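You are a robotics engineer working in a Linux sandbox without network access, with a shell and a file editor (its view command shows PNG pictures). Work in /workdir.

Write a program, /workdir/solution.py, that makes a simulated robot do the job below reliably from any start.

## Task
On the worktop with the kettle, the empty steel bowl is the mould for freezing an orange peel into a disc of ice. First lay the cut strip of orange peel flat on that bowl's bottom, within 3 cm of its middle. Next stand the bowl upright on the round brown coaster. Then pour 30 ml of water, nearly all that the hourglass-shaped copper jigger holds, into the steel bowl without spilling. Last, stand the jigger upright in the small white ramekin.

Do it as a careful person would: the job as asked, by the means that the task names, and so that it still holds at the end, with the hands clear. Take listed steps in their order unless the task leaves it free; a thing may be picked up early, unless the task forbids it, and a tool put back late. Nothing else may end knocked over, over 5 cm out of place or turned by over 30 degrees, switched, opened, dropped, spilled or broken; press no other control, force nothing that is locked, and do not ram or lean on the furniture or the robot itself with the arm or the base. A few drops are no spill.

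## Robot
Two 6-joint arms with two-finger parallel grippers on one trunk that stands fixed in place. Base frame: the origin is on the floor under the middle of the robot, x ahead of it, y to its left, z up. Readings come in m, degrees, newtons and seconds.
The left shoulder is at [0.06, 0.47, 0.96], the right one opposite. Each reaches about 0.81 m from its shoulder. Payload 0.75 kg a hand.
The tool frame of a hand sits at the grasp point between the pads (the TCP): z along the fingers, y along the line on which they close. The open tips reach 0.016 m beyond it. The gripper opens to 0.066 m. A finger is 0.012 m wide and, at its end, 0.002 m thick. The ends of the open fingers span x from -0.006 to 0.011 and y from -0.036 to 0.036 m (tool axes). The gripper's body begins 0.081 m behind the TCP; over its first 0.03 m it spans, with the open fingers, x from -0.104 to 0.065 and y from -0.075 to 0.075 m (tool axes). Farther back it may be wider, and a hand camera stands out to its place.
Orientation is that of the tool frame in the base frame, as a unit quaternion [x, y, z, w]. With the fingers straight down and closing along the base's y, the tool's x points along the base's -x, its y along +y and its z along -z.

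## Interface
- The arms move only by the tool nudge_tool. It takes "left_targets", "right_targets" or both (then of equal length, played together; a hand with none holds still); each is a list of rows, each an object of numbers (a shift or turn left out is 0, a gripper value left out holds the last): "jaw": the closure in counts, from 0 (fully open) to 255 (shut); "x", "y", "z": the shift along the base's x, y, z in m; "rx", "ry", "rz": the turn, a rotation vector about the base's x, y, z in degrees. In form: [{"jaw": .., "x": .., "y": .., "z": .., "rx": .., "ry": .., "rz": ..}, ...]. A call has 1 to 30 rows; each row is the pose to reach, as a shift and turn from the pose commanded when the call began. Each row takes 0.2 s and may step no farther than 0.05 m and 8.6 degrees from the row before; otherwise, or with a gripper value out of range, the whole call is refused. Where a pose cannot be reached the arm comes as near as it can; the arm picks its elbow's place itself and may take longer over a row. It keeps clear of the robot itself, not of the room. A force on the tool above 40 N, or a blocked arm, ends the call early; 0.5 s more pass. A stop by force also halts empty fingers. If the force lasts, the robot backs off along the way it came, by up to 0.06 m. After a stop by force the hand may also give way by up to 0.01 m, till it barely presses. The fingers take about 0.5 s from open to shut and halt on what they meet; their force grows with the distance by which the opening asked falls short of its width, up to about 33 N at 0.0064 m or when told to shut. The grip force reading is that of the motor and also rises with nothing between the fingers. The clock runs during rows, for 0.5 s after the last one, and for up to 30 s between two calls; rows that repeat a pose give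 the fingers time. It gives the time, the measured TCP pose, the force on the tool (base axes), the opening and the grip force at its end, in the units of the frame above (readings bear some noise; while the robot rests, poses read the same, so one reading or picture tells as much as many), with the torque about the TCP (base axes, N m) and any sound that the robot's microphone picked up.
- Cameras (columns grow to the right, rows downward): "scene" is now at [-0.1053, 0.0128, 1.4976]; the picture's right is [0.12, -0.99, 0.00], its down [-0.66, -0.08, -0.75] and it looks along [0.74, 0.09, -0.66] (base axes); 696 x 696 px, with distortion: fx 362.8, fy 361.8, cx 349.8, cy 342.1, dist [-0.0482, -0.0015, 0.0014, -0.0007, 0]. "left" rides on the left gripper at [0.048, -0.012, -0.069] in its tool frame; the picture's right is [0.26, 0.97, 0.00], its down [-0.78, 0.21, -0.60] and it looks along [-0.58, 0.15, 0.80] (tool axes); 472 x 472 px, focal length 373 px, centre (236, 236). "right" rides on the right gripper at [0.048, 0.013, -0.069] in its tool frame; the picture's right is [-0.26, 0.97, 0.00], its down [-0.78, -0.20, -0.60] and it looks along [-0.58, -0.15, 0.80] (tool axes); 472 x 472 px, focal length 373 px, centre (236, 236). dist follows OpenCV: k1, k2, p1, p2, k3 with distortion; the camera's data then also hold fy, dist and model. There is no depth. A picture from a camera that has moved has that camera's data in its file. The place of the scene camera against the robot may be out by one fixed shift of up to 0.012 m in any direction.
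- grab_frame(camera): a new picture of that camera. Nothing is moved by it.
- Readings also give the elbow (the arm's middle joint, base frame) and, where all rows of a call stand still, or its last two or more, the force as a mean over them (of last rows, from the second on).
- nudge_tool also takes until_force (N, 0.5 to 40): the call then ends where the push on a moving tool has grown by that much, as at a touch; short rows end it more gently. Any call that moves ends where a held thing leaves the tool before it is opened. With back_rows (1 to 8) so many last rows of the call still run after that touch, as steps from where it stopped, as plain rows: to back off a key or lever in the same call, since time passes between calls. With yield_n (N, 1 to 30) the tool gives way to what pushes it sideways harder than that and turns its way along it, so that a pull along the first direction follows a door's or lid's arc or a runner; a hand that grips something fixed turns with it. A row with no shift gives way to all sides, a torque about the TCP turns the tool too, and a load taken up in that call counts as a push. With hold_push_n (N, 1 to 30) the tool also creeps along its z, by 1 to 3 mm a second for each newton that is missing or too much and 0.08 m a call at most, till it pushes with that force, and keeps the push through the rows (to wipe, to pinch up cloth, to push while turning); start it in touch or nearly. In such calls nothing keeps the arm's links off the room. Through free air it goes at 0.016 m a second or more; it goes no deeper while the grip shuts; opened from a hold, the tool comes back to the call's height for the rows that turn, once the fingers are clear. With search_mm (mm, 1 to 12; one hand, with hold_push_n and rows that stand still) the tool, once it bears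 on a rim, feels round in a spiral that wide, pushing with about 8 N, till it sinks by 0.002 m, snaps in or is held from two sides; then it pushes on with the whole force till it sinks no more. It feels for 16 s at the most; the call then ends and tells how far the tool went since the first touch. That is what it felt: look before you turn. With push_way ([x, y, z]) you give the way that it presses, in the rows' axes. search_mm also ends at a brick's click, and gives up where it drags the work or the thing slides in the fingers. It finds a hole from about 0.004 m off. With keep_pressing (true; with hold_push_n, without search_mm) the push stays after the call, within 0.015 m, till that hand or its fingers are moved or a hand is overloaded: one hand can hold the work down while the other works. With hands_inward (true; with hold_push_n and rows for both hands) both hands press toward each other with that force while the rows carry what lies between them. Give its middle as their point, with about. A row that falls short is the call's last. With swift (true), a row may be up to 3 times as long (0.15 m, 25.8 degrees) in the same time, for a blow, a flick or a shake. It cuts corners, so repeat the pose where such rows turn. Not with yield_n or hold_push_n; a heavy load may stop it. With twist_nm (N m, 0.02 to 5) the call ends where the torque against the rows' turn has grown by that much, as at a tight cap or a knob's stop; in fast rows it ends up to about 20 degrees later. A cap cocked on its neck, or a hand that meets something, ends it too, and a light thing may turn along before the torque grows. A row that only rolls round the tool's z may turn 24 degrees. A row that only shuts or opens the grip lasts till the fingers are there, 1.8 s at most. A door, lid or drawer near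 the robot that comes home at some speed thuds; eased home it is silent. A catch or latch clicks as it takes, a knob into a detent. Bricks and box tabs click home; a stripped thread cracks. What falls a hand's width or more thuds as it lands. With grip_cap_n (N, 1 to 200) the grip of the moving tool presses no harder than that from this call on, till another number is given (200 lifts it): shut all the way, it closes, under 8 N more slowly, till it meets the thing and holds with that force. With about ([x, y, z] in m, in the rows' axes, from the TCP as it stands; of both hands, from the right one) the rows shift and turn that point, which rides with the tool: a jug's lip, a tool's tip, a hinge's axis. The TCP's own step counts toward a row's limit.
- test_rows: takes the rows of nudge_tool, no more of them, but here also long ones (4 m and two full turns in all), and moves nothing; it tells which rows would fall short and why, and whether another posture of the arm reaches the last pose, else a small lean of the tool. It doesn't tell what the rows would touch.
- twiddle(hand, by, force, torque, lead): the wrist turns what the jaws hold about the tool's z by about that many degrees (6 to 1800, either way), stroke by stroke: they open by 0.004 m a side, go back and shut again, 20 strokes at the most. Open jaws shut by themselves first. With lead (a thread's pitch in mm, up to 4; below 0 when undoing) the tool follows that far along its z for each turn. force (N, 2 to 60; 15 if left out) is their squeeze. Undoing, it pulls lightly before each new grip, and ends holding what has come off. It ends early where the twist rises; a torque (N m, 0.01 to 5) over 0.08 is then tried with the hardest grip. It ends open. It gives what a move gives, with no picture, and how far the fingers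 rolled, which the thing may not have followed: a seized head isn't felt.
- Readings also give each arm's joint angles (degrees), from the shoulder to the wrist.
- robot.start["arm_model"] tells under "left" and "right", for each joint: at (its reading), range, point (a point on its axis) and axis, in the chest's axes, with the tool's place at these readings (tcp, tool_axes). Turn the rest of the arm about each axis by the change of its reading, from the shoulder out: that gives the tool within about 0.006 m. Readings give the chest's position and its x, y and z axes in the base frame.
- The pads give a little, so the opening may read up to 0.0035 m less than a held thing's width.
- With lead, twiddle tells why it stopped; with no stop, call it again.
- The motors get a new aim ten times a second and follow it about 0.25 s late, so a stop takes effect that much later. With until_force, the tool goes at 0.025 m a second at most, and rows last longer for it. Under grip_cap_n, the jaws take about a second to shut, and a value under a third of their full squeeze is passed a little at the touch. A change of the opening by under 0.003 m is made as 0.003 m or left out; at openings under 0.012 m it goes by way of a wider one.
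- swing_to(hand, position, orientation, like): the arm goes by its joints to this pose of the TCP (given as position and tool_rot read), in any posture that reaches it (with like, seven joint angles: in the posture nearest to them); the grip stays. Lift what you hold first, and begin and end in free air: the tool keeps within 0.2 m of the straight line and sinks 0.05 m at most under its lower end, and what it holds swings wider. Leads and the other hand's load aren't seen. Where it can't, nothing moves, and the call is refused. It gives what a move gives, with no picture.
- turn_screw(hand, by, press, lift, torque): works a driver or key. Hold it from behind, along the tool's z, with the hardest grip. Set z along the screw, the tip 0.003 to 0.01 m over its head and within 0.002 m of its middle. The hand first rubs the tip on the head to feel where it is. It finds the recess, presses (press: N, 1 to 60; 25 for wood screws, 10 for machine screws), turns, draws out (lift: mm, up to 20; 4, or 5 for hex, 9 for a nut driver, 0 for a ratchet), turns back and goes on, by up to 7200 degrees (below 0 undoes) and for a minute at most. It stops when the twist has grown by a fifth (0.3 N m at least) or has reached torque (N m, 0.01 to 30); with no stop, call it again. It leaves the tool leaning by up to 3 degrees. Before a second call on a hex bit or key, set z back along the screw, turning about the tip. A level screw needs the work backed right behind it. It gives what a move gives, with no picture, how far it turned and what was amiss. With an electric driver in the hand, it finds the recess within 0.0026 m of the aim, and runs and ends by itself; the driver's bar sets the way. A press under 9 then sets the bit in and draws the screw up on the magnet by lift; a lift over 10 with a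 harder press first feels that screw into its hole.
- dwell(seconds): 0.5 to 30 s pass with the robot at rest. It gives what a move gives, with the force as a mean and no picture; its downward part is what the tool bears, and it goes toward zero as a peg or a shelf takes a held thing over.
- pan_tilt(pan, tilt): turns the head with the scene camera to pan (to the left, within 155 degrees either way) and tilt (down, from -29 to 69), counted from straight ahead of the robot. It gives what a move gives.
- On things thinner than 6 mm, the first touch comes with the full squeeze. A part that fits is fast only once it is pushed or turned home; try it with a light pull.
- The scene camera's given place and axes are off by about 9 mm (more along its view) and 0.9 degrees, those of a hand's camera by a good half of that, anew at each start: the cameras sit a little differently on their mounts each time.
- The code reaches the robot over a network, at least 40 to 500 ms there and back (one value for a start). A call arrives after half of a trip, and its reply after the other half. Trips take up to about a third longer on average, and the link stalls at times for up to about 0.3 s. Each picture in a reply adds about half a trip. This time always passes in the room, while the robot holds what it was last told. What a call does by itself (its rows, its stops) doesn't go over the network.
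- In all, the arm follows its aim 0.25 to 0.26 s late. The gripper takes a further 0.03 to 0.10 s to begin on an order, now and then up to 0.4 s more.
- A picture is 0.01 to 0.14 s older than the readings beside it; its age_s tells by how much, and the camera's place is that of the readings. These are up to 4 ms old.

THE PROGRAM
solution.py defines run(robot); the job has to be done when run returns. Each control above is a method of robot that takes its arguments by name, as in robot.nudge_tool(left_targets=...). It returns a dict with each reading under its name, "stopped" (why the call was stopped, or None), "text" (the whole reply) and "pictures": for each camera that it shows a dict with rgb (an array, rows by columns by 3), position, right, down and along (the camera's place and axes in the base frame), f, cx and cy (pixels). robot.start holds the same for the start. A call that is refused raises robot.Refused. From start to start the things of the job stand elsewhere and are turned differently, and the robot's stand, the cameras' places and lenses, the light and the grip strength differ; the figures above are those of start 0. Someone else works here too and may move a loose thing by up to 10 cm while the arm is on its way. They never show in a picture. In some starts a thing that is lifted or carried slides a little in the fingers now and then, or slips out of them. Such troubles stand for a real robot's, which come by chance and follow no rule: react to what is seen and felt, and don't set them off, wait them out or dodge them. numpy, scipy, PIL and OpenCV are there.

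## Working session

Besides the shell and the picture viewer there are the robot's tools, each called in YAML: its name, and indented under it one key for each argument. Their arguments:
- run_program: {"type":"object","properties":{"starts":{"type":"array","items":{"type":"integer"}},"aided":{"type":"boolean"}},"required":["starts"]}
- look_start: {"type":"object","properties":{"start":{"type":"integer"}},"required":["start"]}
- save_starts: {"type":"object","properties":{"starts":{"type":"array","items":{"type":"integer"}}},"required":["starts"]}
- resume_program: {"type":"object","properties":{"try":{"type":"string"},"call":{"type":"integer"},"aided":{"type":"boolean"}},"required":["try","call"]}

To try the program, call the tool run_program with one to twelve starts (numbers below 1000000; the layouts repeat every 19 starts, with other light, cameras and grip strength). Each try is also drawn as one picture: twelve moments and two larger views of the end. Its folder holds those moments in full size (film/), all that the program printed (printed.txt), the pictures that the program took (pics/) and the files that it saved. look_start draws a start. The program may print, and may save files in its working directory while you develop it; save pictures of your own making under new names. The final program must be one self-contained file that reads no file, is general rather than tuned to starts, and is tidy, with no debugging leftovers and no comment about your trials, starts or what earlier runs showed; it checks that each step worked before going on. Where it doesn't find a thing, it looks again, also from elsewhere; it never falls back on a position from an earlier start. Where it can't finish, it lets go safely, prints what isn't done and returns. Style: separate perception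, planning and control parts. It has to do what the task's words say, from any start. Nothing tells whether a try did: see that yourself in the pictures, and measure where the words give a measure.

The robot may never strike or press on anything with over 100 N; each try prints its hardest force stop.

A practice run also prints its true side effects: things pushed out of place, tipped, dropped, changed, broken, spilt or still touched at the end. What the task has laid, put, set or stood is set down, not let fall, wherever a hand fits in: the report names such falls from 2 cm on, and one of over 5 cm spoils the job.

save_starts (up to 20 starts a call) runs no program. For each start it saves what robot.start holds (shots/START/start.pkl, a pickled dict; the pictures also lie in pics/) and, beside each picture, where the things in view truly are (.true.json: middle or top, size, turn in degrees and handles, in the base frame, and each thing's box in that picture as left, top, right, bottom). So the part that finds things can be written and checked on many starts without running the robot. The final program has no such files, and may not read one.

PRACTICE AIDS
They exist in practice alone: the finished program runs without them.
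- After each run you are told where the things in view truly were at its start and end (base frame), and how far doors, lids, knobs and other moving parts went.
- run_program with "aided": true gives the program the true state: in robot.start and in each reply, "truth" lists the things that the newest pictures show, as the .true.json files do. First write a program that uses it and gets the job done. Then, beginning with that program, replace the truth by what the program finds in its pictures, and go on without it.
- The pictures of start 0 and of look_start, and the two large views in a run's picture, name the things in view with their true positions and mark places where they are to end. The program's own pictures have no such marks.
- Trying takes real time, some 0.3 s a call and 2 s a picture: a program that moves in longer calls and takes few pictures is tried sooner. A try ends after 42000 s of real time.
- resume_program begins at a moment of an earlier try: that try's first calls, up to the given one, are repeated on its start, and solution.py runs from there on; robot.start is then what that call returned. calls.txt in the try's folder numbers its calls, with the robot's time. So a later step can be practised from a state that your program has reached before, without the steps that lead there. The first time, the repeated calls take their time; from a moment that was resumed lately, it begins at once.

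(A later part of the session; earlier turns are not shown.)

View /workdir/pics/v.png

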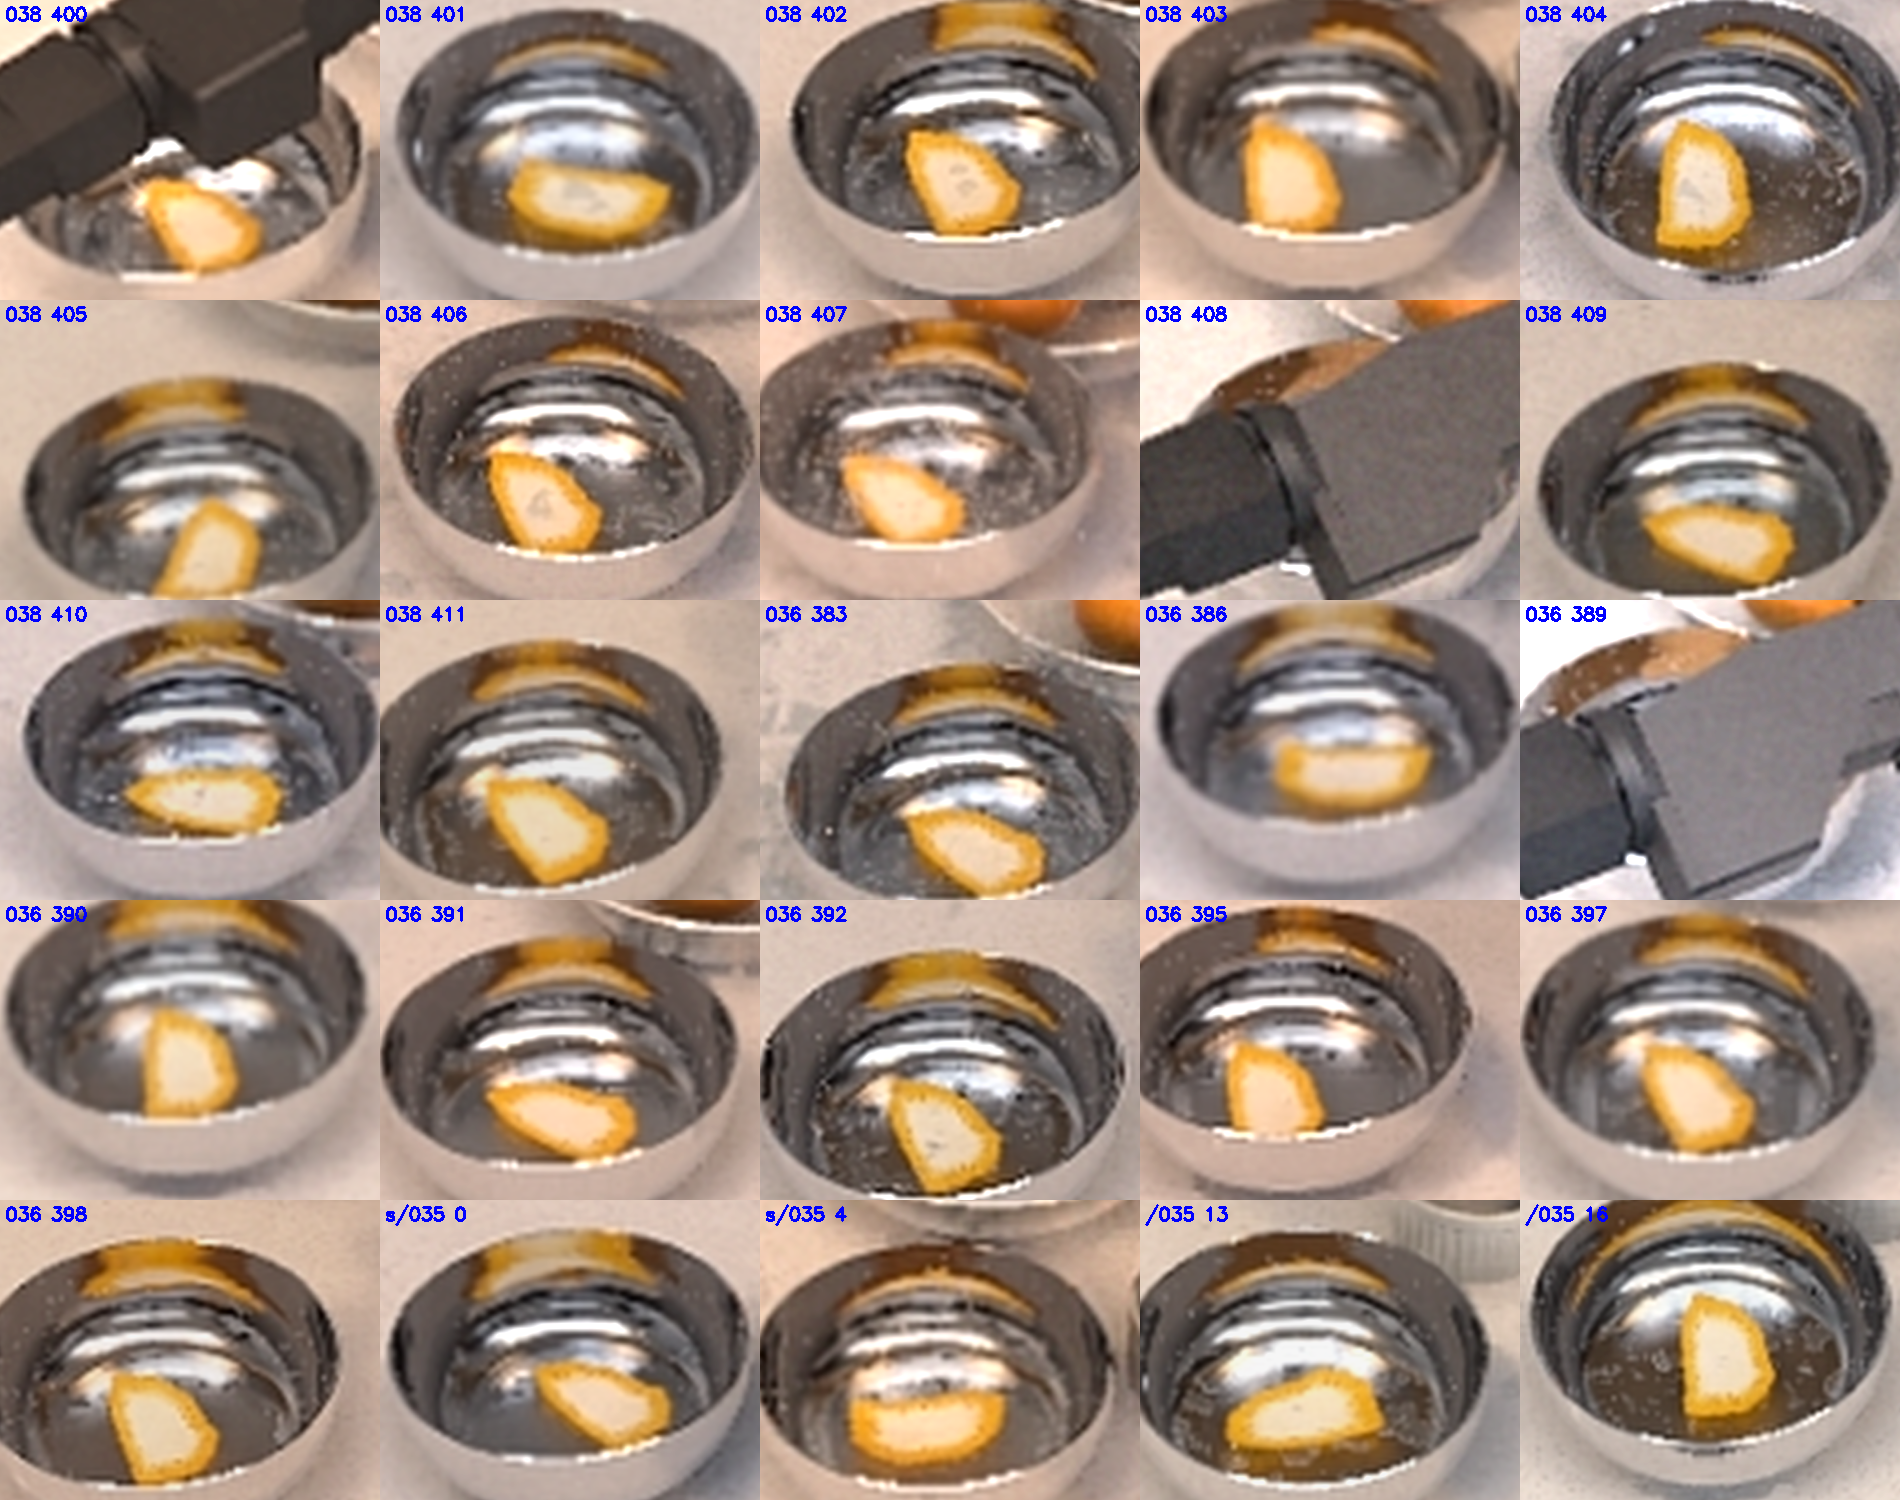

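```bash
cd /workdir; ls; ls src dev; wc -l src/*.py; cat build.sh
```

```text
build.sh
dev
pics
runs
shots
solution.py
src
start0
summ.py
dev:
D.pkl
base.py
col.py
crop.py
e1.py
e2.py
e3.py
e4.py
e5.py
fing.py
fit0.py
g1.py
g2.py
g3.py
hooks.py
lib.py
m1.py
m10.py
m11.py
m2.py
m9.py
mkseed.py
mock.py
mont.py
p1.py
par.py
plans.py
px.sh
r1.py
rl.py
s1.py
s143.py
s155.py
s383.py
s389.py
s57.py
seed.py
sub.py
t1.py
t10.py
t11.py
t12.py
t13.py
t2.py
t3.py
t4.py
t5.py
t6.py
t7.py
t8.py
t9.py
v1.py
v10.py
v2.py
v3.py
v4.py
v5.py
v6.py
v7.py
v8.py
v9.py
w1.py
wet.py
x1.py
x10.py
x11.py
x12.py
x2.py
x3.py
x4.py
x5.py
x6.py
x7.py
x8.py
x9.py

src:
a_head.py
b_see.py
c_world.py
d_plan.py
e_arm.py
f_job.py
  193 src/a_head.py
  395 src/b_see.py
  332 src/c_world.py
  342 src/d_plan.py
  176 src/e_arm.py
  465 src/f_job.py
 1903 total
#!/bin/bash
cd /workdir
cat src/[a-f]_*.py > solution.py
[ "$1" = dev ] && cat dev/hooks.py >> solution.py
python3 -c "compile(open('solution.py').read(),'s','exec')"
```

```bash
cd /workdir; cat src/f_job.py
```

```text
# ======================================================================================================
# The job
# ======================================================================================================

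POUR = 30.0             # ml
CLINGING = 6.5          # ml that stay in a briefly tilted jigger beyond what its shape holds
FILLS = POUR / np.array([1, 0.82, 0.7])     # ml of which POUR is "nearly all": the least, the likeliest, the most
PEEL_BENDS = 0.8, 0.72  # the peel is held by its own spring, bent to this share of its width: at first, at last
LIGHT_GRIP = 7          # N
GENTLY = 0.0032         # m a row by which the fingers let go
POUR_PACE = 0.014       # m a row: the jigger empties in about four seconds
ATTEMPTS = 8


def need(plan, what):
    if plan is None:
        raise Trouble("there is no reachable and clear pose to " + what)
    return plan.poses


def pouring_tilt(water):
    """Tilt at which a jigger that holds so many ml gives POUR."""
    return tilt_to_keep(max(water - POUR - CLINGING, 0.1)) + np.clip(POUR + CLINGING - water - 1, 0, 3)


class Job:
    def __init__(self, robot):
        self.link, self.world = Link(robot), World()
        self.eyes = Eyes(self.link, self.world)
        self.arms = {side: Arm(self.link, self.world, side) for side in SHOULDERS}
        self.taken_at, self.peel_picks = {}, 0
        self.jigger_arm, self.water, self.poured = None, None, False

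    # ---- looking ----

    def sees(self, camera, name):
        return name in self.eyes.look(camera, name)[1]

    def turn_head(self, pan, tilt):
        if np.abs(np.subtract(self.link.readings["head pan, tilt"], (pan, tilt))).max() > 1:
            self.link.call("pan_tilt", pan=pan, tilt=tilt)
            self.world.head_moved()

    def free_arms(self):
        return [arm for arm in self.arms.values() if not arm.load]

    def rest(self, *arms):
        for arm in arms:
            if arm.load:
                arm.travel(need(arm.planner.aside(arm.load, arm.joints), "hold the %s aside" % arm.load.name)[0])
            else:
                arm.travel(arm.planner.rest())

    def look_from(self, arm, point, distance, pitch, *wanted):
        """Points a hand's camera at a place and looks; returns the View and the names of the things seen."""
        arm.set_jaws(OPEN)
        plan = arm.planner.view_of(point, distance, pitch, self.eyes.mounts[arm.side], arm.joints)
        if plan:
            arm.travel(plan.poses[0])
        return self.eyes.look(arm.side, *wanted)

    def find(self, name):
        """Looks for a thing from ever more places until it is seen."""
        if self.sees("scene", name):
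            return
        self.rest(*self.arms.values())
        if self.sees("scene", name):
            return
        spots = [at_height((0.48, y), TOP) for y in (0.1, -0.15, 0.33, -0.33)]
        spots[:0] = [self.world.foot(thing) for thing in (name, "bowl")[:1 + (name == "peel")]
                     if thing in self.world.known]
        for spot in spots:
            arm = min(self.free_arms(), key=lambda free: gap(SHOULDERS[free.side], spot))
            found = name in self.look_from(arm, spot, 0.3, 85, name)[1]
            self.rest(arm)
            if found:
                return
            self.world.known.discard(name)
            if self.sees("scene", name):
                return
        for pan in (25, -25):
            self.turn_head(pan, 42)
            found = self.sees("scene", name)
            self.turn_head(0, 45)
            if found:
                return
        raise Trouble("the %s is not to be seen" % name)

    def survey(self):
        """Clears the view, finds all things, and lets each hand's camera learn how its arm really stands."""
        self.turn_head(0, 45)
        self.eyes.look("scene", "jigger")
        for arm in self.arms.values():
            self.eyes.look(arm.side)
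            self.rest(arm)
        self.world.known.clear()
        self.eyes.view("scene").spot_fixtures()
        self.eyes.look("scene", *THINGS)
        for name in THINGS:
            if name not in self.world.known:
                self.find(name)

    def get_bearings(self, arm, *names):
        """A look from afar with the wall's tiles in view, which tells the errors of the joints."""
        middle = np.mean([self.world.foot(name) for name in names], axis=0)
        self.look_from(arm, middle + UP * 0.06, 0.36, 62, *names)

    def close_in(self, arm, name, plan, what, go=None):
        """Goes to the first pose of a plan and looks again, until the thing is where the plan has it."""
        go = go or arm.travel
        for _ in range(5):
            if name not in self.world.known:
                self.find(name)
            go(need(plan(), what)[0])
            if not any([self.sees("scene", name), self.sees(arm.side, name)]):
                before = self.world.foot(name)
                self.find(name)
                if gap(before, self.world.foot(name)) > 0.01:
                    continue
                arm.travel(need(plan(), what)[0])
            poses = need(plan(), what)
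            distance, angle = arm.pose.apart(poses[0])
            if distance < 0.02 and angle < 12:
                return poses
        raise Trouble("the %s does not stay in its place" % name)

    def shift_of(self, name, *cameras):
        """Looks at a thing once more, just before a hand gets to it; returns by how much its place has changed."""
        before = self.world.foot(name)
        for camera in cameras:
            self.eyes.look(camera, name)
        shift = self.world.foot(name) - before
        if np.linalg.norm(shift) > 0.012:
            raise Trouble("the %s has been moved" % name)
        return shift

    # ---- taking and letting go ----

    def holds(self, arm, name):
        if name == "peel":
            return self.eyes.peel_between_fingers(arm.side)
        least, most = HELD_WIDTHS[name]
        return least < arm.width < most

    def take(self, arm, name, rise):
        """Lifts what the closed fingers hold, and checks that it comes along."""
        if not self.holds(arm, name):
            raise Trouble("the fingers missed the " + name)
        hold = hold_for(arm.pose, self.world.foot(name))
        if name != "bowl":
            hold = hold.shifted([0, -(hold.p + hold.R[:, 2] * JIGGER_GRIP * (name == "jigger"))[1], 0])
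        self.world.loads[arm.side], self.taken_at[arm.side] = Load(name, hold), arm.pose
        self.world.known.discard(name)
        self.world.arm_moved(arm.side, 15)
        lifted = arm.pose.shifted(UP * rise)
        try:
            arm.glide(lifted, 0.004)
        except Halted:      # the robot takes a peel that bends for a lost one
            self.check_hold(arm)
            arm.glide(lifted, 0.004)
        self.check_hold(arm)

    def check_hold(self, arm):
        if not self.holds(arm, arm.load.name):
            raise Trouble("the %s has slipped from the fingers" % arm.load.name)

    def forget_load(self, arm):
        self.world.put(arm.load.name, (arm.pose @ arm.load.pose).p, 0.02)
        self.world.loads[arm.side] = None

    def let_go(self, arm, back):
        """Opens the fingers, and draws them back along their length."""
        name = arm.load.name
        self.forget_load(arm)
        if name == "jigger":
            arm.set_jaws(0.048, step=0.0055)
            raised = arm.pose.shifted(UP * 0.012)
            arm.sweep([raised, arm.planner.drawn_back(raised, back)], CALM)
        else:
            arm.set_jaws(PEEL_OPENING if name == "peel" else 0.025, step=GENTLY)
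            arm.glide(arm.planner.drawn_back(arm.pose, back), 0.008, 0.6 * CALM)

    def recover(self):
        """Brings each hand clear of the things after a step went wrong."""
        for arm in self.arms.values():
            if arm.load and not self.holds(arm, arm.load.name):
                self.forget_load(arm)
            pose = arm.pose
            if arm.load:
                arm.glide(pose.shifted(UP * np.clip(TOP + 0.06 - (pose @ arm.load.pose).p[2], 0, 0.04)), 0.006)
            elif pose.p[2] < TOP + 0.09:
                arm.set_jaws(max(arm.width + 0.012, 0.046), step=GENTLY)
                arm.glide(pose.shifted(UP * 0.01), 0.004)
                arm.glide(arm.planner.drawn_back(arm.pose, 0.065), 0.008)

    def put_back(self, arm):
        """Sets what the hand holds down where it was taken from."""
        spot = self.taken_at[arm.side]
        arm.travel(spot.shifted(UP * 0.03))
        arm.lower(spot, 0.008)
        self.let_go(arm, 0.07)

    def empty_hands(self, but):
        for arm in self.arms.values():
            if arm.load and arm.load.name != but:
                self.put_back(arm)

    # ---- the peel ----

    def peel_lies_right(self, within=0.02):
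        return {"peel", "bowl"} <= self.world.known and gap(self.world.foot("peel"), self.world.foot("bowl")) < within

    def pick_peel(self, arm):
        arm.set_jaws(PEEL_OPENING)
        over, grasp = self.close_in(arm, "peel", lambda: arm.planner.peel_pick(arm.joints), "take the peel")
        arm.glide(over.towards(grasp, 0.3), 0.004)
        grasp = grasp.shifted(self.shift_of("peel", arm.side))
        arm.glide(grasp.shifted(UP * 0.012), 0.0025)
        if arm.lower(grasp, 0.01):
            self.note_touch(arm, grasp.p[2])
        self.peel_picks += 1
        arm.set_jaws(np.interp(self.peel_picks, (2, 4), PEEL_BENDS) * self.world.peel_width, LIGHT_GRIP)
        self.take(arm, "peel", 0.025)

    def note_touch(self, arm, z):
        """Tells the World that the TCP is at height z, unless that is far from what it holds."""
        read, keys = joints_for(arm.side, self.link.pose(arm.side)), [arm.side + " joints", arm.side + " slop"]

        def misses(state):
            return (tool_pose(arm.side, read + self.world.joint_errors(arm.side, state)).p[2:] - z) / 0.002

        if self.world.surprise(keys, misses) < 3:
            self.world.correct(keys, misses)

    def set_peel_down(self, arm):
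        over, lay = self.close_in(arm, "bowl", lambda: arm.planner.peel_lay(arm.load, arm.joints), "lay the peel")
        self.check_hold(arm)
        arm.glide(over, 0.004)
        arm.glide(lay.shifted(UP * 0.014), 0.003)
        lay = lay.shifted(self.shift_of("bowl", "scene"))
        if arm.lower(lay.shifted(UP * 0.004), 0.0):
            arm.glide(arm.pose.shifted(UP * 0.002), 0.003)
        self.let_go(arm, 0.075)

    def slide_peel(self, arm):
        """Draws a peel that lies off the middle of the bowl there, under the fingertips."""
        arm.set_jaws(OPEN)
        _, touch, middle = self.close_in(arm, "peel", lambda: arm.planner.peel_slide(arm.joints), "slide the peel")
        arm.set_jaws(SLIDE_OPENING)
        arm.glide(touch.shifted(UP * 0.014), 0.003)
        arm.lower(touch, 0.008)
        arm.follow(arm.planner.straight(arm.joints, Pose(at_height(middle.p, touch.p[2] - 0.003), middle.R)), SLOW, 3)
        for name in ("bowl", "peel"):
            self.world.put(name, self.world.foot("bowl"), 0.015)
        arm.glide(middle.shifted(UP * 0.07), 0.008)

    def lay_peel(self):
        arm = self.arms["left"]
        if not arm.load:
            if self.taken_at:
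                self.find("peel")
            if self.peel_lies_right():
                return
        if not arm.load and self.peel_lies_right(SHAPES["bowl"].radius):
            self.slide_peel(arm)
        else:
            if not arm.load:
                self.get_bearings(arm, "peel", "bowl", "coaster")
                self.pick_peel(arm)
            self.set_peel_down(arm)
        if not (self.sees(arm.side, "peel")
                or "peel" in self.look_from(arm, self.world.foot("bowl"), 0.22, 88, "peel", "bowl")[1]):
            self.find("peel")
        if not self.peel_lies_right():
            raise Trouble("the peel does not lie in the middle of the bowl")

    # ---- the bowl ----

    def bowl_stands_right(self, within=0.014):
        return ({"bowl", "coaster"} <= self.world.known
                and gap(self.world.foot("bowl"), self.world.foot("coaster")) < within)

    def pick_bowl(self, arm):
        arm.set_jaws(BOWL_OPENING)
        over, grasp = self.close_in(arm, "bowl", lambda: arm.planner.bowl_pick(arm.joints), "take the bowl")
        arm.glide(over.towards(grasp, 0.35), 0.003)
        grasp = grasp.shifted(self.shift_of("bowl", arm.side))
        arm.glide(grasp)
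        arm.set_jaws(0, LIGHT_GRIP)
        arm.set_jaws(0)
        self.world.known.discard("peel")
        self.take(arm, "bowl", 0.03)

    def stand_bowl(self):
        arm = self.arms["left"]
        self.empty_hands(but="bowl")
        if not arm.load:
            self.find("bowl")
            if self.bowl_stands_right():
                return
            self.pick_bowl(arm)
        for _ in range(4):
            self.eyes.look("scene", "coaster")
            over, stand, _ = need(arm.planner.bowl_stand(arm.load, arm.joints), "stand the bowl on the coaster")
            if arm.pose.apart(over)[0] < 0.012:
                break
            arm.travel(over)
            self.check_hold(arm)
        arm.glide(stand.shifted(UP * 0.016), 0.002)
        arm.lower(stand, 0.002)
        self.let_go(arm, 0.055)
        self.eyes.look(arm.side, "bowl")
        self.look_from(arm, self.world.foot("bowl"), 0.26, 88, "bowl", "peel")
        self.rest(arm)
        if "bowl" not in self.eyes.look("scene", "bowl", "coaster")[1]:
            self.find("bowl")
        if not self.bowl_stands_right():
            raise Trouble("the bowl does not stand on the middle of the coaster")

    # ---- the jigger ----

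    def choose_jigger_arm(self, tilt):
        plans = {side: arm.planner.jigger_pick(arm.joints, tilt) for side, arm in self.arms.items()}
        costs = {side: plan.cost + 8 * (side == "left") for side, plan in plans.items() if plan}
        if not costs:
            raise Trouble("neither arm can work the jigger")
        arm = self.arms[min(costs, key=costs.get)]
        self.rest(*(other for other in self.arms.values() if other is not arm))
        return arm

    def measure_water(self, arm):
        """Millilitres in the jigger, from the water's line on its wall."""
        amounts = []
        lowest, highest = water_line(FILLS[0]), water_line(FILLS[-1])
        for pitch, distance in ((88, 0.15), (80, 0.13), (96, 0.14), (72, 0.15), (84, 0.17)):
            mouth = self.world.foot("jigger") + UP * (JIGGER.height - 0.02)
            view, seen = self.look_from(arm, mouth, distance, pitch, "jigger")
            height = "jigger" in seen and water_height(view.picture, view.sightings["jigger"].pose, lowest, highest)
            amounts += [water_in_jigger(height)] if height else []
            if len(amounts) > 1 and np.diff(sorted(amounts)).min() < 1.5:
                break
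        return float(np.median(amounts if len(amounts) > 1 else amounts + [FILLS[1]]))

    def pick_jigger(self, tilt):
        self.find("jigger")
        arm = self.jigger_arm = self.choose_jigger_arm(tilt)
        self.get_bearings(arm, "jigger", "ramekin")
        if tilt and not self.water:
            self.water = self.measure_water(arm)
        arm.set_jaws(JIGGER_OPENING)
        before, near, grasp = self.close_in(arm, "jigger", lambda: arm.planner.jigger_pick(arm.joints, tilt),
                                            "take the jigger")
        arm.glide(before, 0.004)
        arm.glide(near, 0.003)
        grasp = grasp.shifted(self.shift_of("jigger", arm.side))
        arm.glide(grasp)
        arm.glide(grasp.shifted(self.shift_of("jigger", arm.side)))
        arm.set_jaws(0, LIGHT_GRIP)
        arm.set_jaws(0)
        self.take(arm, "jigger", 0.02)
        self.eyes.look(arm.side)

    def tilt_through(self, arm, stations, pace, stride):
        """Carries the jigger through these poses of its own, however it sits in the fingers by now."""
        tools = [station @ facing(arm.load.pose).inverse() for station in stations]
        arm.follow(np.array([arm.joints] + [joints_for(arm.side, tool) for tool in tools]), pace, stride)
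        self.check_hold(arm)
        return tools[-1]

    def pour_water(self):
        if self.poured:
            return
        if not (self.jigger_arm and self.jigger_arm.load):
            if "peel" in self.world.known and not self.peel_lies_right(0.026):
                self.lay_peel()
            self.stand_bowl()
            self.pick_jigger(pouring_tilt(self.water or FILLS[1]))
        arm, tilt = self.jigger_arm, pouring_tilt(self.water)
        poses = self.close_in(arm, "bowl", lambda: arm.planner.pour(arm.load, arm.joints, tilt), "pour")
        if not self.bowl_stands_right(0.022):
            self.put_back(arm)
            raise Trouble("the bowl no longer stands on the coaster")
        course = [pose @ facing(arm.load.pose) for pose in poses]
        dry = 1 + int(np.clip(tilt_to_keep(self.water) - 8, 0, 32) / tilt * (len(course) - 1))
        arm.settle(self.tilt_through(arm, course[:dry], CALM, 6), 0.004)
        try:
            shift = self.shift_of("bowl", arm.side, "scene")
        except Trouble:
            self.tilt_through(arm, course[:1], CALM, 6)
            raise
        course = [station.shifted(shift) for station in course]
        self.tilt_through(arm, course[dry:], POUR_PACE, 24)
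        for _ in range(3):
            if arm.load_tilt > tilt - 2:
                break
            self.tilt_through(arm, course[-1:], SLOW, 24)
        self.link.call("dwell", seconds=0.5)
        self.poured = arm.load_tilt > tilt - 4
        self.tilt_through(arm, [station.shifted(UP * 0.035) for station in course[-3:3:-1]] + course[:1], QUICK, 24)
        if not self.poured:
            raise Trouble("the jigger was not tilted far enough")

    def jigger_stands_right(self):
        return ({"jigger", "ramekin"} <= self.world.known
                and gap(self.world.foot("jigger"), self.world.foot("ramekin")) < 0.033)

    def stand_jigger(self):
        if not (self.jigger_arm and self.jigger_arm.load):
            self.find("jigger")
            if self.jigger_stands_right():
                return
            self.pick_jigger(None)
        arm = self.jigger_arm
        over, stand, _ = self.close_in(arm, "ramekin", lambda: arm.planner.jigger_stand(arm.load, arm.joints),
                                       "stand the jigger in the ramekin", arm.dash)
        self.check_hold(arm)
        arm.sweep([over.shifted(UP * -0.01), stand.shifted(UP * 0.015)], CALM)
        arm.settle(stand.shifted(UP * 0.015), 0.006)
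        arm.sweep([stand], SLOW)
        if arm.pose.p[2] > stand.p[2] + 0.01:
            raise Trouble("the jigger has not gone down to the ramekin's floor")
        self.let_go(arm, 0.075)
        seen = self.sees(arm.side, "jigger")
        arm.sweep([arm.pose.shifted(UP * 0.07)], QUICK)
        if not seen:
            self.find("jigger")
        if not self.jigger_stands_right():
            raise Trouble("the jigger does not stand in the ramekin")

    # ---- the whole ----

    def attempt(self, *steps):
        """Does these steps, with a few tries; returns None, or else why the last try failed."""
        reasons = []
        for _ in range(ATTEMPTS):
            try:
                if reasons:
                    self.recover()
                if len(reasons) > 1 and reasons[-1] == reasons[-2]:     # a new hold may do better
                    self.empty_hands(but=None)
                for step in steps:
                    step()
                return None
            except Trouble as trouble:
                reasons.append(str(trouble))
                print("Trouble:", trouble)
        return reasons[-1]

    def run(self):
        steps = [("find the things", self.survey),
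                 ("lay the peel in the bowl", self.lay_peel),
                 ("stand the bowl on the coaster", self.stand_bowl),
                 ("pour the water", self.pour_water),
                 ("stand the jigger in the ramekin", self.stand_jigger)]
        for number, (_, step) in enumerate(steps):
            reason = self.attempt(step)
            if reason:
                self.attempt(self.recover, lambda: self.empty_hands(but=None), lambda: self.rest(*self.free_arms()))
                print("Not done: %s (%s)." % (", ".join(task for task, _ in steps[number:]), reason))
                return
        print("Done.")


def run(robot):
    Job(robot).run()
```

```bash
cd /workdir; cat src/d_plan.py
```

```text
# ======================================================================================================
# Planning
# ======================================================================================================

JIGGER = SHAPES["jigger"]
MARGIN = 0.025          # clearance that is sought between a hand and other things
SAG = 0.01              # by so much a carried thing may slide down in the fingers
PEEL_OPENING, SLIDE_OPENING, BOWL_OPENING, JIGGER_OPENING = 0.066, 0.012, 0.04, 0.052
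JIGGER_GRIP = 0.056     # height at which the jigger is gripped, just over its waist
JIGGER_WAIST = 0.024
JIGGER_TAPER = 0.336    # growth of its width with height there
THROW = 0.015           # the stream lands about so far ahead of the jigger's lip
POUR_STATIONS = 13
BOWL_BERTH = ((0.04, 0.06, 0.068, 0.094, 0.1), (0.02, 0.04, 0.067, 0.067, 0.008))     # least height by radius

Plan = namedtuple("Plan", "cost poses")


def water_in_jigger(height, tilt=0.0):
    """Millilitres in the jigger when the water meets its lowest wall `height` over the foot."""
    step = 0.0002
    heights = np.arange(JIGGER_BOTTOM + step / 2, JIGGER.height, step)
    radii = JIGGER.radius_at(heights) - JIGGER_WALL
    shore = (heights - height) / np.tan(np.radians(max(tilt, 1e-3))) + JIGGER.radius_at(height) - JIGGER_WALL
    shore = np.clip(shore / radii, -1, 1)
    return 1e6 * step * float((radii ** 2 * (np.arccos(shore) - shore * np.sqrt(1 - shore ** 2))).sum())


def water_line(millilitres):
    """Height over the foot up to which so much water fills the upright jigger."""
    heights = np.linspace(JIGGER_BOTTOM, JIGGER.height, 40)
    return float(np.interp(millilitres, [water_in_jigger(height) for height in heights], heights))


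def tilt_to_keep(millilitres):
    """Tilt at which the jigger pours out all but so much."""
    tilts = np.arange(85.0, 20.0, -0.5)
    return float(np.interp(millilitres, [water_in_jigger(JIGGER.height, tilt) + 1e-6 * (90 - tilt)
                                         for tilt in tilts], tilts))


def load_points(load):
    if load is None:
        return np.zeros((0, 3))
    if load.name == "peel":
        return load.pose.to_outer(Shape.circle(-0.008, 0.032, 12))
    return load.pose.to_outer(SHAPES[load.name].surface(16))


def hold_for(tool, foot):
    """Pose in the tool frame of a thing that stands upright at `foot`."""
    return tool.inverse() @ standing(foot)


def facing(hold):
    """The same hold of a round thing, with its x axis turned the way that the fingers point."""
    return Pose(hold.p, hold.R @ about_z(heading(hold.R[2])))


def pouring_course(hold, tilt, way):
    """Tool poses in the bowl's frame that tilt the jigger towards the heading `way`, and the lip's mean height.

    They begin well over the rim; the stream lands in the middle, from as low as the jigger and the hand allow.
    """
    body = np.vstack(GRIPPER_PARTS + [finger_points(JIGGER_WAIST)] + [hold.to_outer(
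        Shape.circle(h, JIGGER.radius_at(h), 12)) for h in np.linspace(0, JIGGER.height, 13)])
    lip, tools, heights = -THROW * level(way), [], []
    angles = np.linspace(0, tilt, POUR_STATIONS)
    for angle in angles:
        R = turn(angle * level(way + 90))
        tools.append(Pose(lip - R @ (JIGGER.radius * level(way) + JIGGER.height * UP), R) @ hold.inverse())
        points = tools[-1].to_outer(body)
        heights.append((np.interp(np.hypot(points[:, 0], points[:, 1]), *BOWL_BERTH) - points[:, 2]).max())
    heights[0] = SHAPES["bowl"].height + MARGIN + SAG + JIGGER.height
    for k in range(1, len(angles)):
        heights[k] = max(heights[k:] + [heights[k - 1] - 0.003 * angles[1]])
    course = [tool.shifted(UP * height) for tool, height in zip(tools, heights)]
    return course, np.mean(heights[len(angles) // 2:])


class Planner:
    """Chooses poses and paths for one arm, clear of what the World holds."""

    def __init__(self, world, side):
        self.world, self.side = world, side

    def bearing(self, point):
        return heading(point - SHOULDERS[self.side])

    def _obstacles(self, skip):
        things = [(self.world.foot(name), SHAPES[name].radius, SHAPES[name].height)
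                  for name in self.world.known if name not in skip and name in ("bowl", "jigger", "ramekin")]
        rows = [(*foot[:2], radius, foot[2] + height) for foot, radius, height in
                things + list(self.world.fixtures.values())]
        return np.array(rows).reshape(-1, 4)

    def _gauge(self, width, load, skip, floor):
        """A function that gives the clearance of the arm at some joint angles."""
        hand = np.vstack(GRIPPER_PARTS + [finger_points(width), load_points(load)])
        x, y, radius, top = self._obstacles(skip).T

        def clearance(q):
            elbow, wrist, tool = arm_chain(self.side, q)
            points = np.vstack([tool.to_outer(hand), link_points(elbow, wrist)])
            beside = np.hypot(points[:, :1] - x, points[:, 1:2] - y) - radius
            above = points[:, 2:] - top
            apart = np.where((beside > 0) & (above > 0), np.hypot(beside, above), np.maximum(beside, above))
            return min(apart.min(initial=1), points[:, 2].min() - floor)

        return clearance

    def _best(self, options, now, width, load=None, skip=(), extra=None):
        """The cheapest of the options (cost, poses) that is in reach and clear, or None."""
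        clearance, best = self._gauge(width, load, skip, TOP - MARGIN), None
        for cost, poses in sorted(options, key=lambda option: option[0]):
            if best and cost >= best.cost:
                break
            joints = np.array([joints_for(self.side, pose) for pose in poses])
            room = joint_room(joints)
            if room < 0 or np.abs(np.diff(joints, axis=0)).max(initial=0) > 60:
                continue
            cost += 0.3 * max(0, 10 - room) + 0.012 * np.abs(joints[0] - now).sum()
            if best and cost >= best.cost:
                continue
            clear = min(clearance(q) for q in joints)
            cost += 300 * max(0, MARGIN - clear) + (extra(poses) if extra else 0)
            if clear > 0.002 and cost < (best.cost if best else 1e3):
                best = Plan(cost, poses)
        return best

    # ---- paths ----

    def straight(self, start, goal):
        """Joint angles along the straight line from the joint angles `start` to the pose `goal`."""
        first = tool_pose(self.side, start)
        distance, angle = first.apart(goal)
        parts = np.linspace(0, 1, int(max(distance / 0.012, angle / 4)) + 2)
        return np.array([start] + [joints_for(self.side, first.towards(goal, part)) for part in parts[1:]])

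    def swept(self, start, goal):
        end = joints_for(self.side, goal)
        return np.linspace(start, end, int(np.abs(end - start).max() / 2.5) + 2)

    def _ways(self, start, goal, level_only):
        """Candidate paths as lists of legs, the lowest and shortest first."""
        first = tool_pose(self.side, start)
        low, aside = max(first.p[2], goal.p[2]), np.cross(UP, unit(goal.p - first.p))
        stations = [[]]
        for rise in (0, 0.03, 0.06, 0.1, 0.15):
            ends = [Pose(at_height(pose.p, low + rise), pose.R) for pose in (first, goal)]
            stations += [ends, ends[:1], ends[1:]]
            stations += [[ends[0], ends[0].towards(ends[1], 0.5).shifted(aside * by), ends[1]]
                         for by in (0.05, -0.05, 0.11, -0.11)]
        for vias, kind in itertools.product(stations, (self.straight,) if level_only else (self.straight, self.swept)):
            legs, q = [], start
            for pose in vias + [goal]:
                legs.append(kind(q, pose))
                q = legs[-1][-1]
            yield legs

    def route(self, start, goal, width, load, skip=()):
        """Legs of joint angles that lead to `goal` clear of all things; a load stays level."""
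        load = load and Load(load.name, load.pose.shifted(-SAG * load.pose.R[:, 2]))
        clearance = self._gauge(width, load, skip, TOP)
        ends = [start, joints_for(self.side, goal)]
        tight = [(tool_pose(self.side, q).p, clearance(q)) for q in ends]
        least_room = min(0, joint_room(np.array(ends))) - 2
        best, best_spare = None, -0.012
        for legs in self._ways(start, goal, load is not None):
            path = np.vstack(legs)
            if joint_room(path) < least_room or np.abs(np.diff(path, axis=0)).max() > 20:
                continue
            spare = 1
            for q in path:
                here = tool_pose(self.side, q).p
                need = min([MARGIN] + [clear + 0.3 * np.linalg.norm(here - end) for end, clear in tight])
                spare = min(spare, clearance(q) - need)
                if spare <= best_spare:
                    break
            if spare > best_spare:
                best, best_spare = legs, spare
            if spare > -0.003:
                break
        if best is None:
            raise Trouble("there is no clear way for the %s arm" % self.side)
        return best

    # ---- poses ----

    def rest(self):
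        return Pose(SHOULDERS[self.side] * [0, 1.06, 0] + [0.28, 0, TOP + 0.25], pointing(0, 88))

    def drawn_back(self, pose, by):
        """The pose that lies back along the fingers by that much, or as far as the arm reaches."""
        poses = [pose.shifted(-part * by * pose.R[:, 2]) for part in np.linspace(1, 0, 8)]
        return next((back for back in poses if joint_room(joints_for(self.side, back)) > -4), pose)

    def aside(self, load, now):
        """A pose that keeps a load upright and the arm out of the scene camera's view of the things."""
        options = []
        for x, out, z, yaw in itertools.product((0.34, 0.42), (0.95, 0.8), (0.06, 0.14), range(0, 360, 20)):
            foot = np.array([x, out * SHOULDERS[self.side][1], TOP + z])
            options.append((10 * (x + z - out), [Pose(foot, about_z(yaw)) @ load.pose.inverse()]))
        return self._best(options, now, JIGGER_OPENING, load)

    def view_of(self, point, distance, pitch, mount, now):
        """A pose from which the hand's camera sees `point`, with the fingers about `pitch` below level."""
        target = mount.to_outer(unit([0, -0.15, 1]) * distance)
        options = []
        for more, swing, far in itertools.product((0, -10, -20, -30, 10), (0, 25, -25, 50, -50), (1, 1.25, 0.8)):
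            R = pointing(self.bearing(point) + swing, pitch + more)
            pose = Pose(point - R @ (mount.p + (target - mount.p) * far), R)
            if pose.p[2] < TOP + 0.24:
                options.append((abs(more) / 5 + abs(swing) / 25 + 10 * abs(far - 1), [pose]))
        return self._best(options, now, OPEN)

    def peel_pick(self, now):
        """Poses over and at the peel, leaning no more than its way into the bowl needs."""
        foot, options = self.world.foot("peel"), []
        for lean, turned, flip in itertools.product((0, 10, -10, 20, -20, 30, -30), (0, 10, -10, 20, -20), (0, 180)):
            R = pointing(self.world.peel_axis + turned + flip, 90 + lean)
            grasp = Pose(foot - TIP * R[:, 2] + UP * 0.006 * abs(np.sin(np.radians(lean))), R)
            options.append((abs(lean) / 4 + abs(turned) / 3, [grasp.shifted(UP * 0.065), grasp]))
        onward = {}

        def laying(poses):
            key = round(poses[1].R[2, 0], 2)
            if key not in onward:
                onward[key] = self.peel_lay(Load("peel", hold_for(poses[1], foot)), now)
            return onward[key].cost if onward[key] else 500

        return self._best(options, now, PEEL_OPENING, None, (), laying)

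    def _rim_cost(self, poses):
        """Cost of the gripper's body coming near the bowl's rim at the second of these poses."""
        body = poses[1].to_outer(np.vstack(GRIPPER_PARTS)) - self.world.foot("bowl")
        near_rim = np.abs(np.hypot(body[:, 0], body[:, 1]) - SHAPES["bowl"].radius) < 0.022
        spare = body[near_rim, 2].min(initial=1) - SHAPES["bowl"].height
        return 1e3 if spare < 0.003 else 400 * max(0, 0.015 - spare)

    def peel_lay(self, load, now):
        """Poses over the bowl and with the peel on its bottom."""
        bottom = self.world.foot("bowl") + UP * FLOORS["bowl"]
        outward, options = level(self.bearing(bottom)), []
        for yaw, short, tip in itertools.product(range(0, 360, 15), (0, 0.008), (0, 10, 20)):
            peel = Pose(bottom - short * outward, turn(-tip * np.cross(UP, outward)) @ about_z(yaw))
            lay = peel.shifted(UP * 0.03 * np.sin(np.radians(tip))) @ load.pose.inverse()
            options.append((300 * short + tip, [lay.shifted(UP * 0.078), lay]))
        return self._best(options, now, PEEL_OPENING, load, ("bowl",), self._rim_cost)

    def peel_slide(self, now):
        """Poses over a peel that lies in the bowl, with the fingertips on it, and with it in the bowl's middle."""
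        foot, options = self.world.foot("peel"), []
        way = at_height(self.world.foot("bowl") - foot, 0)
        for lean, swing in itertools.product((0, 10, 20, 30), range(-90, 91, 30)):
            R = turn(-lean * level(self.bearing(foot) + 90)) @ pointing(self.bearing(foot) + swing, 90)
            touch = Pose(foot + UP * 0.003 - TIP * R[:, 2], R)
            options.append((lean / 4 + 2 * abs(R[:, 1] @ unit(way)),
                            [touch.shifted(UP * 0.07 + way / 2), touch, touch.shifted(way)]))
        return self._best(options, now, SLIDE_OPENING, None, ("bowl",), self._rim_cost)

    def bowl_pick(self, now):
        """Poses over and at the bowl's rim, at a place from which it can be stood on the coaster."""
        foot, options = self.world.foot("bowl"), []
        for swing, lean, flip in itertools.product(range(-100, 101, 20), (6, 14, 22, 30), (90, -90)):
            inward = level(self.bearing(foot) + swing)
            R = turn(-lean * np.cross(UP, inward)) @ pointing(heading(inward) + flip, 90)
            grasp = Pose(foot - 0.0785 * inward + UP * 0.047, R)
            options.append((abs(swing) / 25 + (lean - 6) / 3, [grasp.shifted(-0.055 * R[:, 2]), grasp]))
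        onward = {}

        def standing_cost(poses):
            key = round(poses[1].R[2, 1], 2)
            if key not in onward:
                load = Load("bowl", hold_for(poses[1], foot))
                onward[key] = self.bowl_stand(load, joints_for(self.side, poses[1]))
            return onward[key].cost if onward[key] else 1e3

        return self._best(options, now, BOWL_OPENING, None, ("bowl",), standing_cost)

    def bowl_stand(self, load, now):
        """Poses over the coaster, with the bowl on it, and clear of its rim again."""
        foot = self.world.foot("coaster") + UP * FLOORS["coaster"]
        for x, y, radius, _ in self._obstacles(("bowl",)):
            spare = gap(foot, (x, y)) - radius - SHAPES["bowl"].radius
            foot = foot + unit(foot - [x, y, foot[2]]) * np.clip(0.018 - spare, 0, 0.006)
        options = []
        for yaw in range(0, 360, 10):
            stand = Pose(foot, about_z(yaw)) @ load.pose.inverse()
            options.append((0, [stand.shifted(UP * 0.03), stand, stand.shifted(-0.05 * stand.R[:, 2])]))
        return self._best(options, now, BOWL_OPENING, load, ("bowl",))

    def jigger_pick(self, now, tilt):
        """Poses before and at the jigger, for a hold that allows pouring (unless tilt is None) and standing it."""
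        foot, options = self.world.foot("jigger"), []
        for swing, pitch in itertools.product(range(-72, 73, 8), (32, 38, 26)):
            R = pointing(self.bearing(foot) + swing, pitch)
            grasp = Pose(foot + UP * JIGGER_GRIP + 0.002 * level(self.bearing(foot) + swing), R)
            options.append((abs(swing) / 25 + abs(pitch - 33) / 3,
                            [grasp.shifted(-0.075 * R[:, 2]), grasp.shifted(-0.035 * R[:, 2]), grasp]))
        onward = {}

        def later_cost(poses):
            q = joints_for(self.side, poses[-1])
            key = (round(poses[-1].R[2, 2], 2), q[3] > 0)
            if key not in onward:
                load = Load("jigger", hold_for(poses[-1], foot))
                plans = [self.jigger_stand(load, q)] + ([self.pour(load, q, tilt)] if tilt else [])
                onward[key] = sum(plan.cost if plan else 1e3 for plan in plans)
            return onward[key]

        in_ramekin = self.world.floor_under("jigger") > TOP + FLOORS["coaster"]
        return self._best(options, now, JIGGER_OPENING, None, ("jigger", "ramekin")[:1 + in_ramekin], later_cost)

    def pour(self, load, now, tilt):
        """Poses from upright over the bowl to `tilt`, at even steps, that pour into the hollow of the peel."""
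        aim, hold, options = self.world.foot("bowl"), facing(load.pose), []
        if "peel" in self.world.known and gap(self.world.foot("peel"), aim) < 0.03:
            offset = at_height(self.world.foot("peel") - aim, 0)
            aim = aim + offset * 0.012 / max(0.012, np.linalg.norm(offset))
        for way in (30, 45, 60, 75, 90, -30, -45, -60, -75, -90):
            course, fall = pouring_course(hold, tilt, way)
            for swing in range(-96, 97, 8):
                frame = Pose(aim, about_z(self.bearing(aim) + swing))
                options.append((abs(swing) / 40 + 400 * (fall - 0.08), [frame @ tool for tool in course]))
        return self._best(options, now, JIGGER_WAIST, load, ("bowl", "jigger"), self._stretch_cost)

    def _stretch_cost(self, poses):
        """Cost of a nearly straight elbow, at which the joints' friction reads as a force that stops the arm."""
        return 0.5 * max(0, 50 - min(joints_for(self.side, pose)[2] for pose in poses))

    def jigger_stand(self, load, now):
        """Poses over the ramekin, with the jigger in it, and drawn back from it."""
        foot = self.world.foot("ramekin") + UP * FLOORS["ramekin"]
        grip, options = facing(load.pose).inverse(), []
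        for swing in range(-72, 73, 8):
            stand = Pose(foot, about_z(self.bearing(foot) + swing)) @ grip
            options.append((abs(swing) / 25,
                            [stand.shifted(UP * 0.065), stand, stand.shifted(UP * 0.012 - 0.075 * stand.R[:, 2])]))
        return self._best(options, now, JIGGER_OPENING, None, ("jigger", "ramekin"))
```

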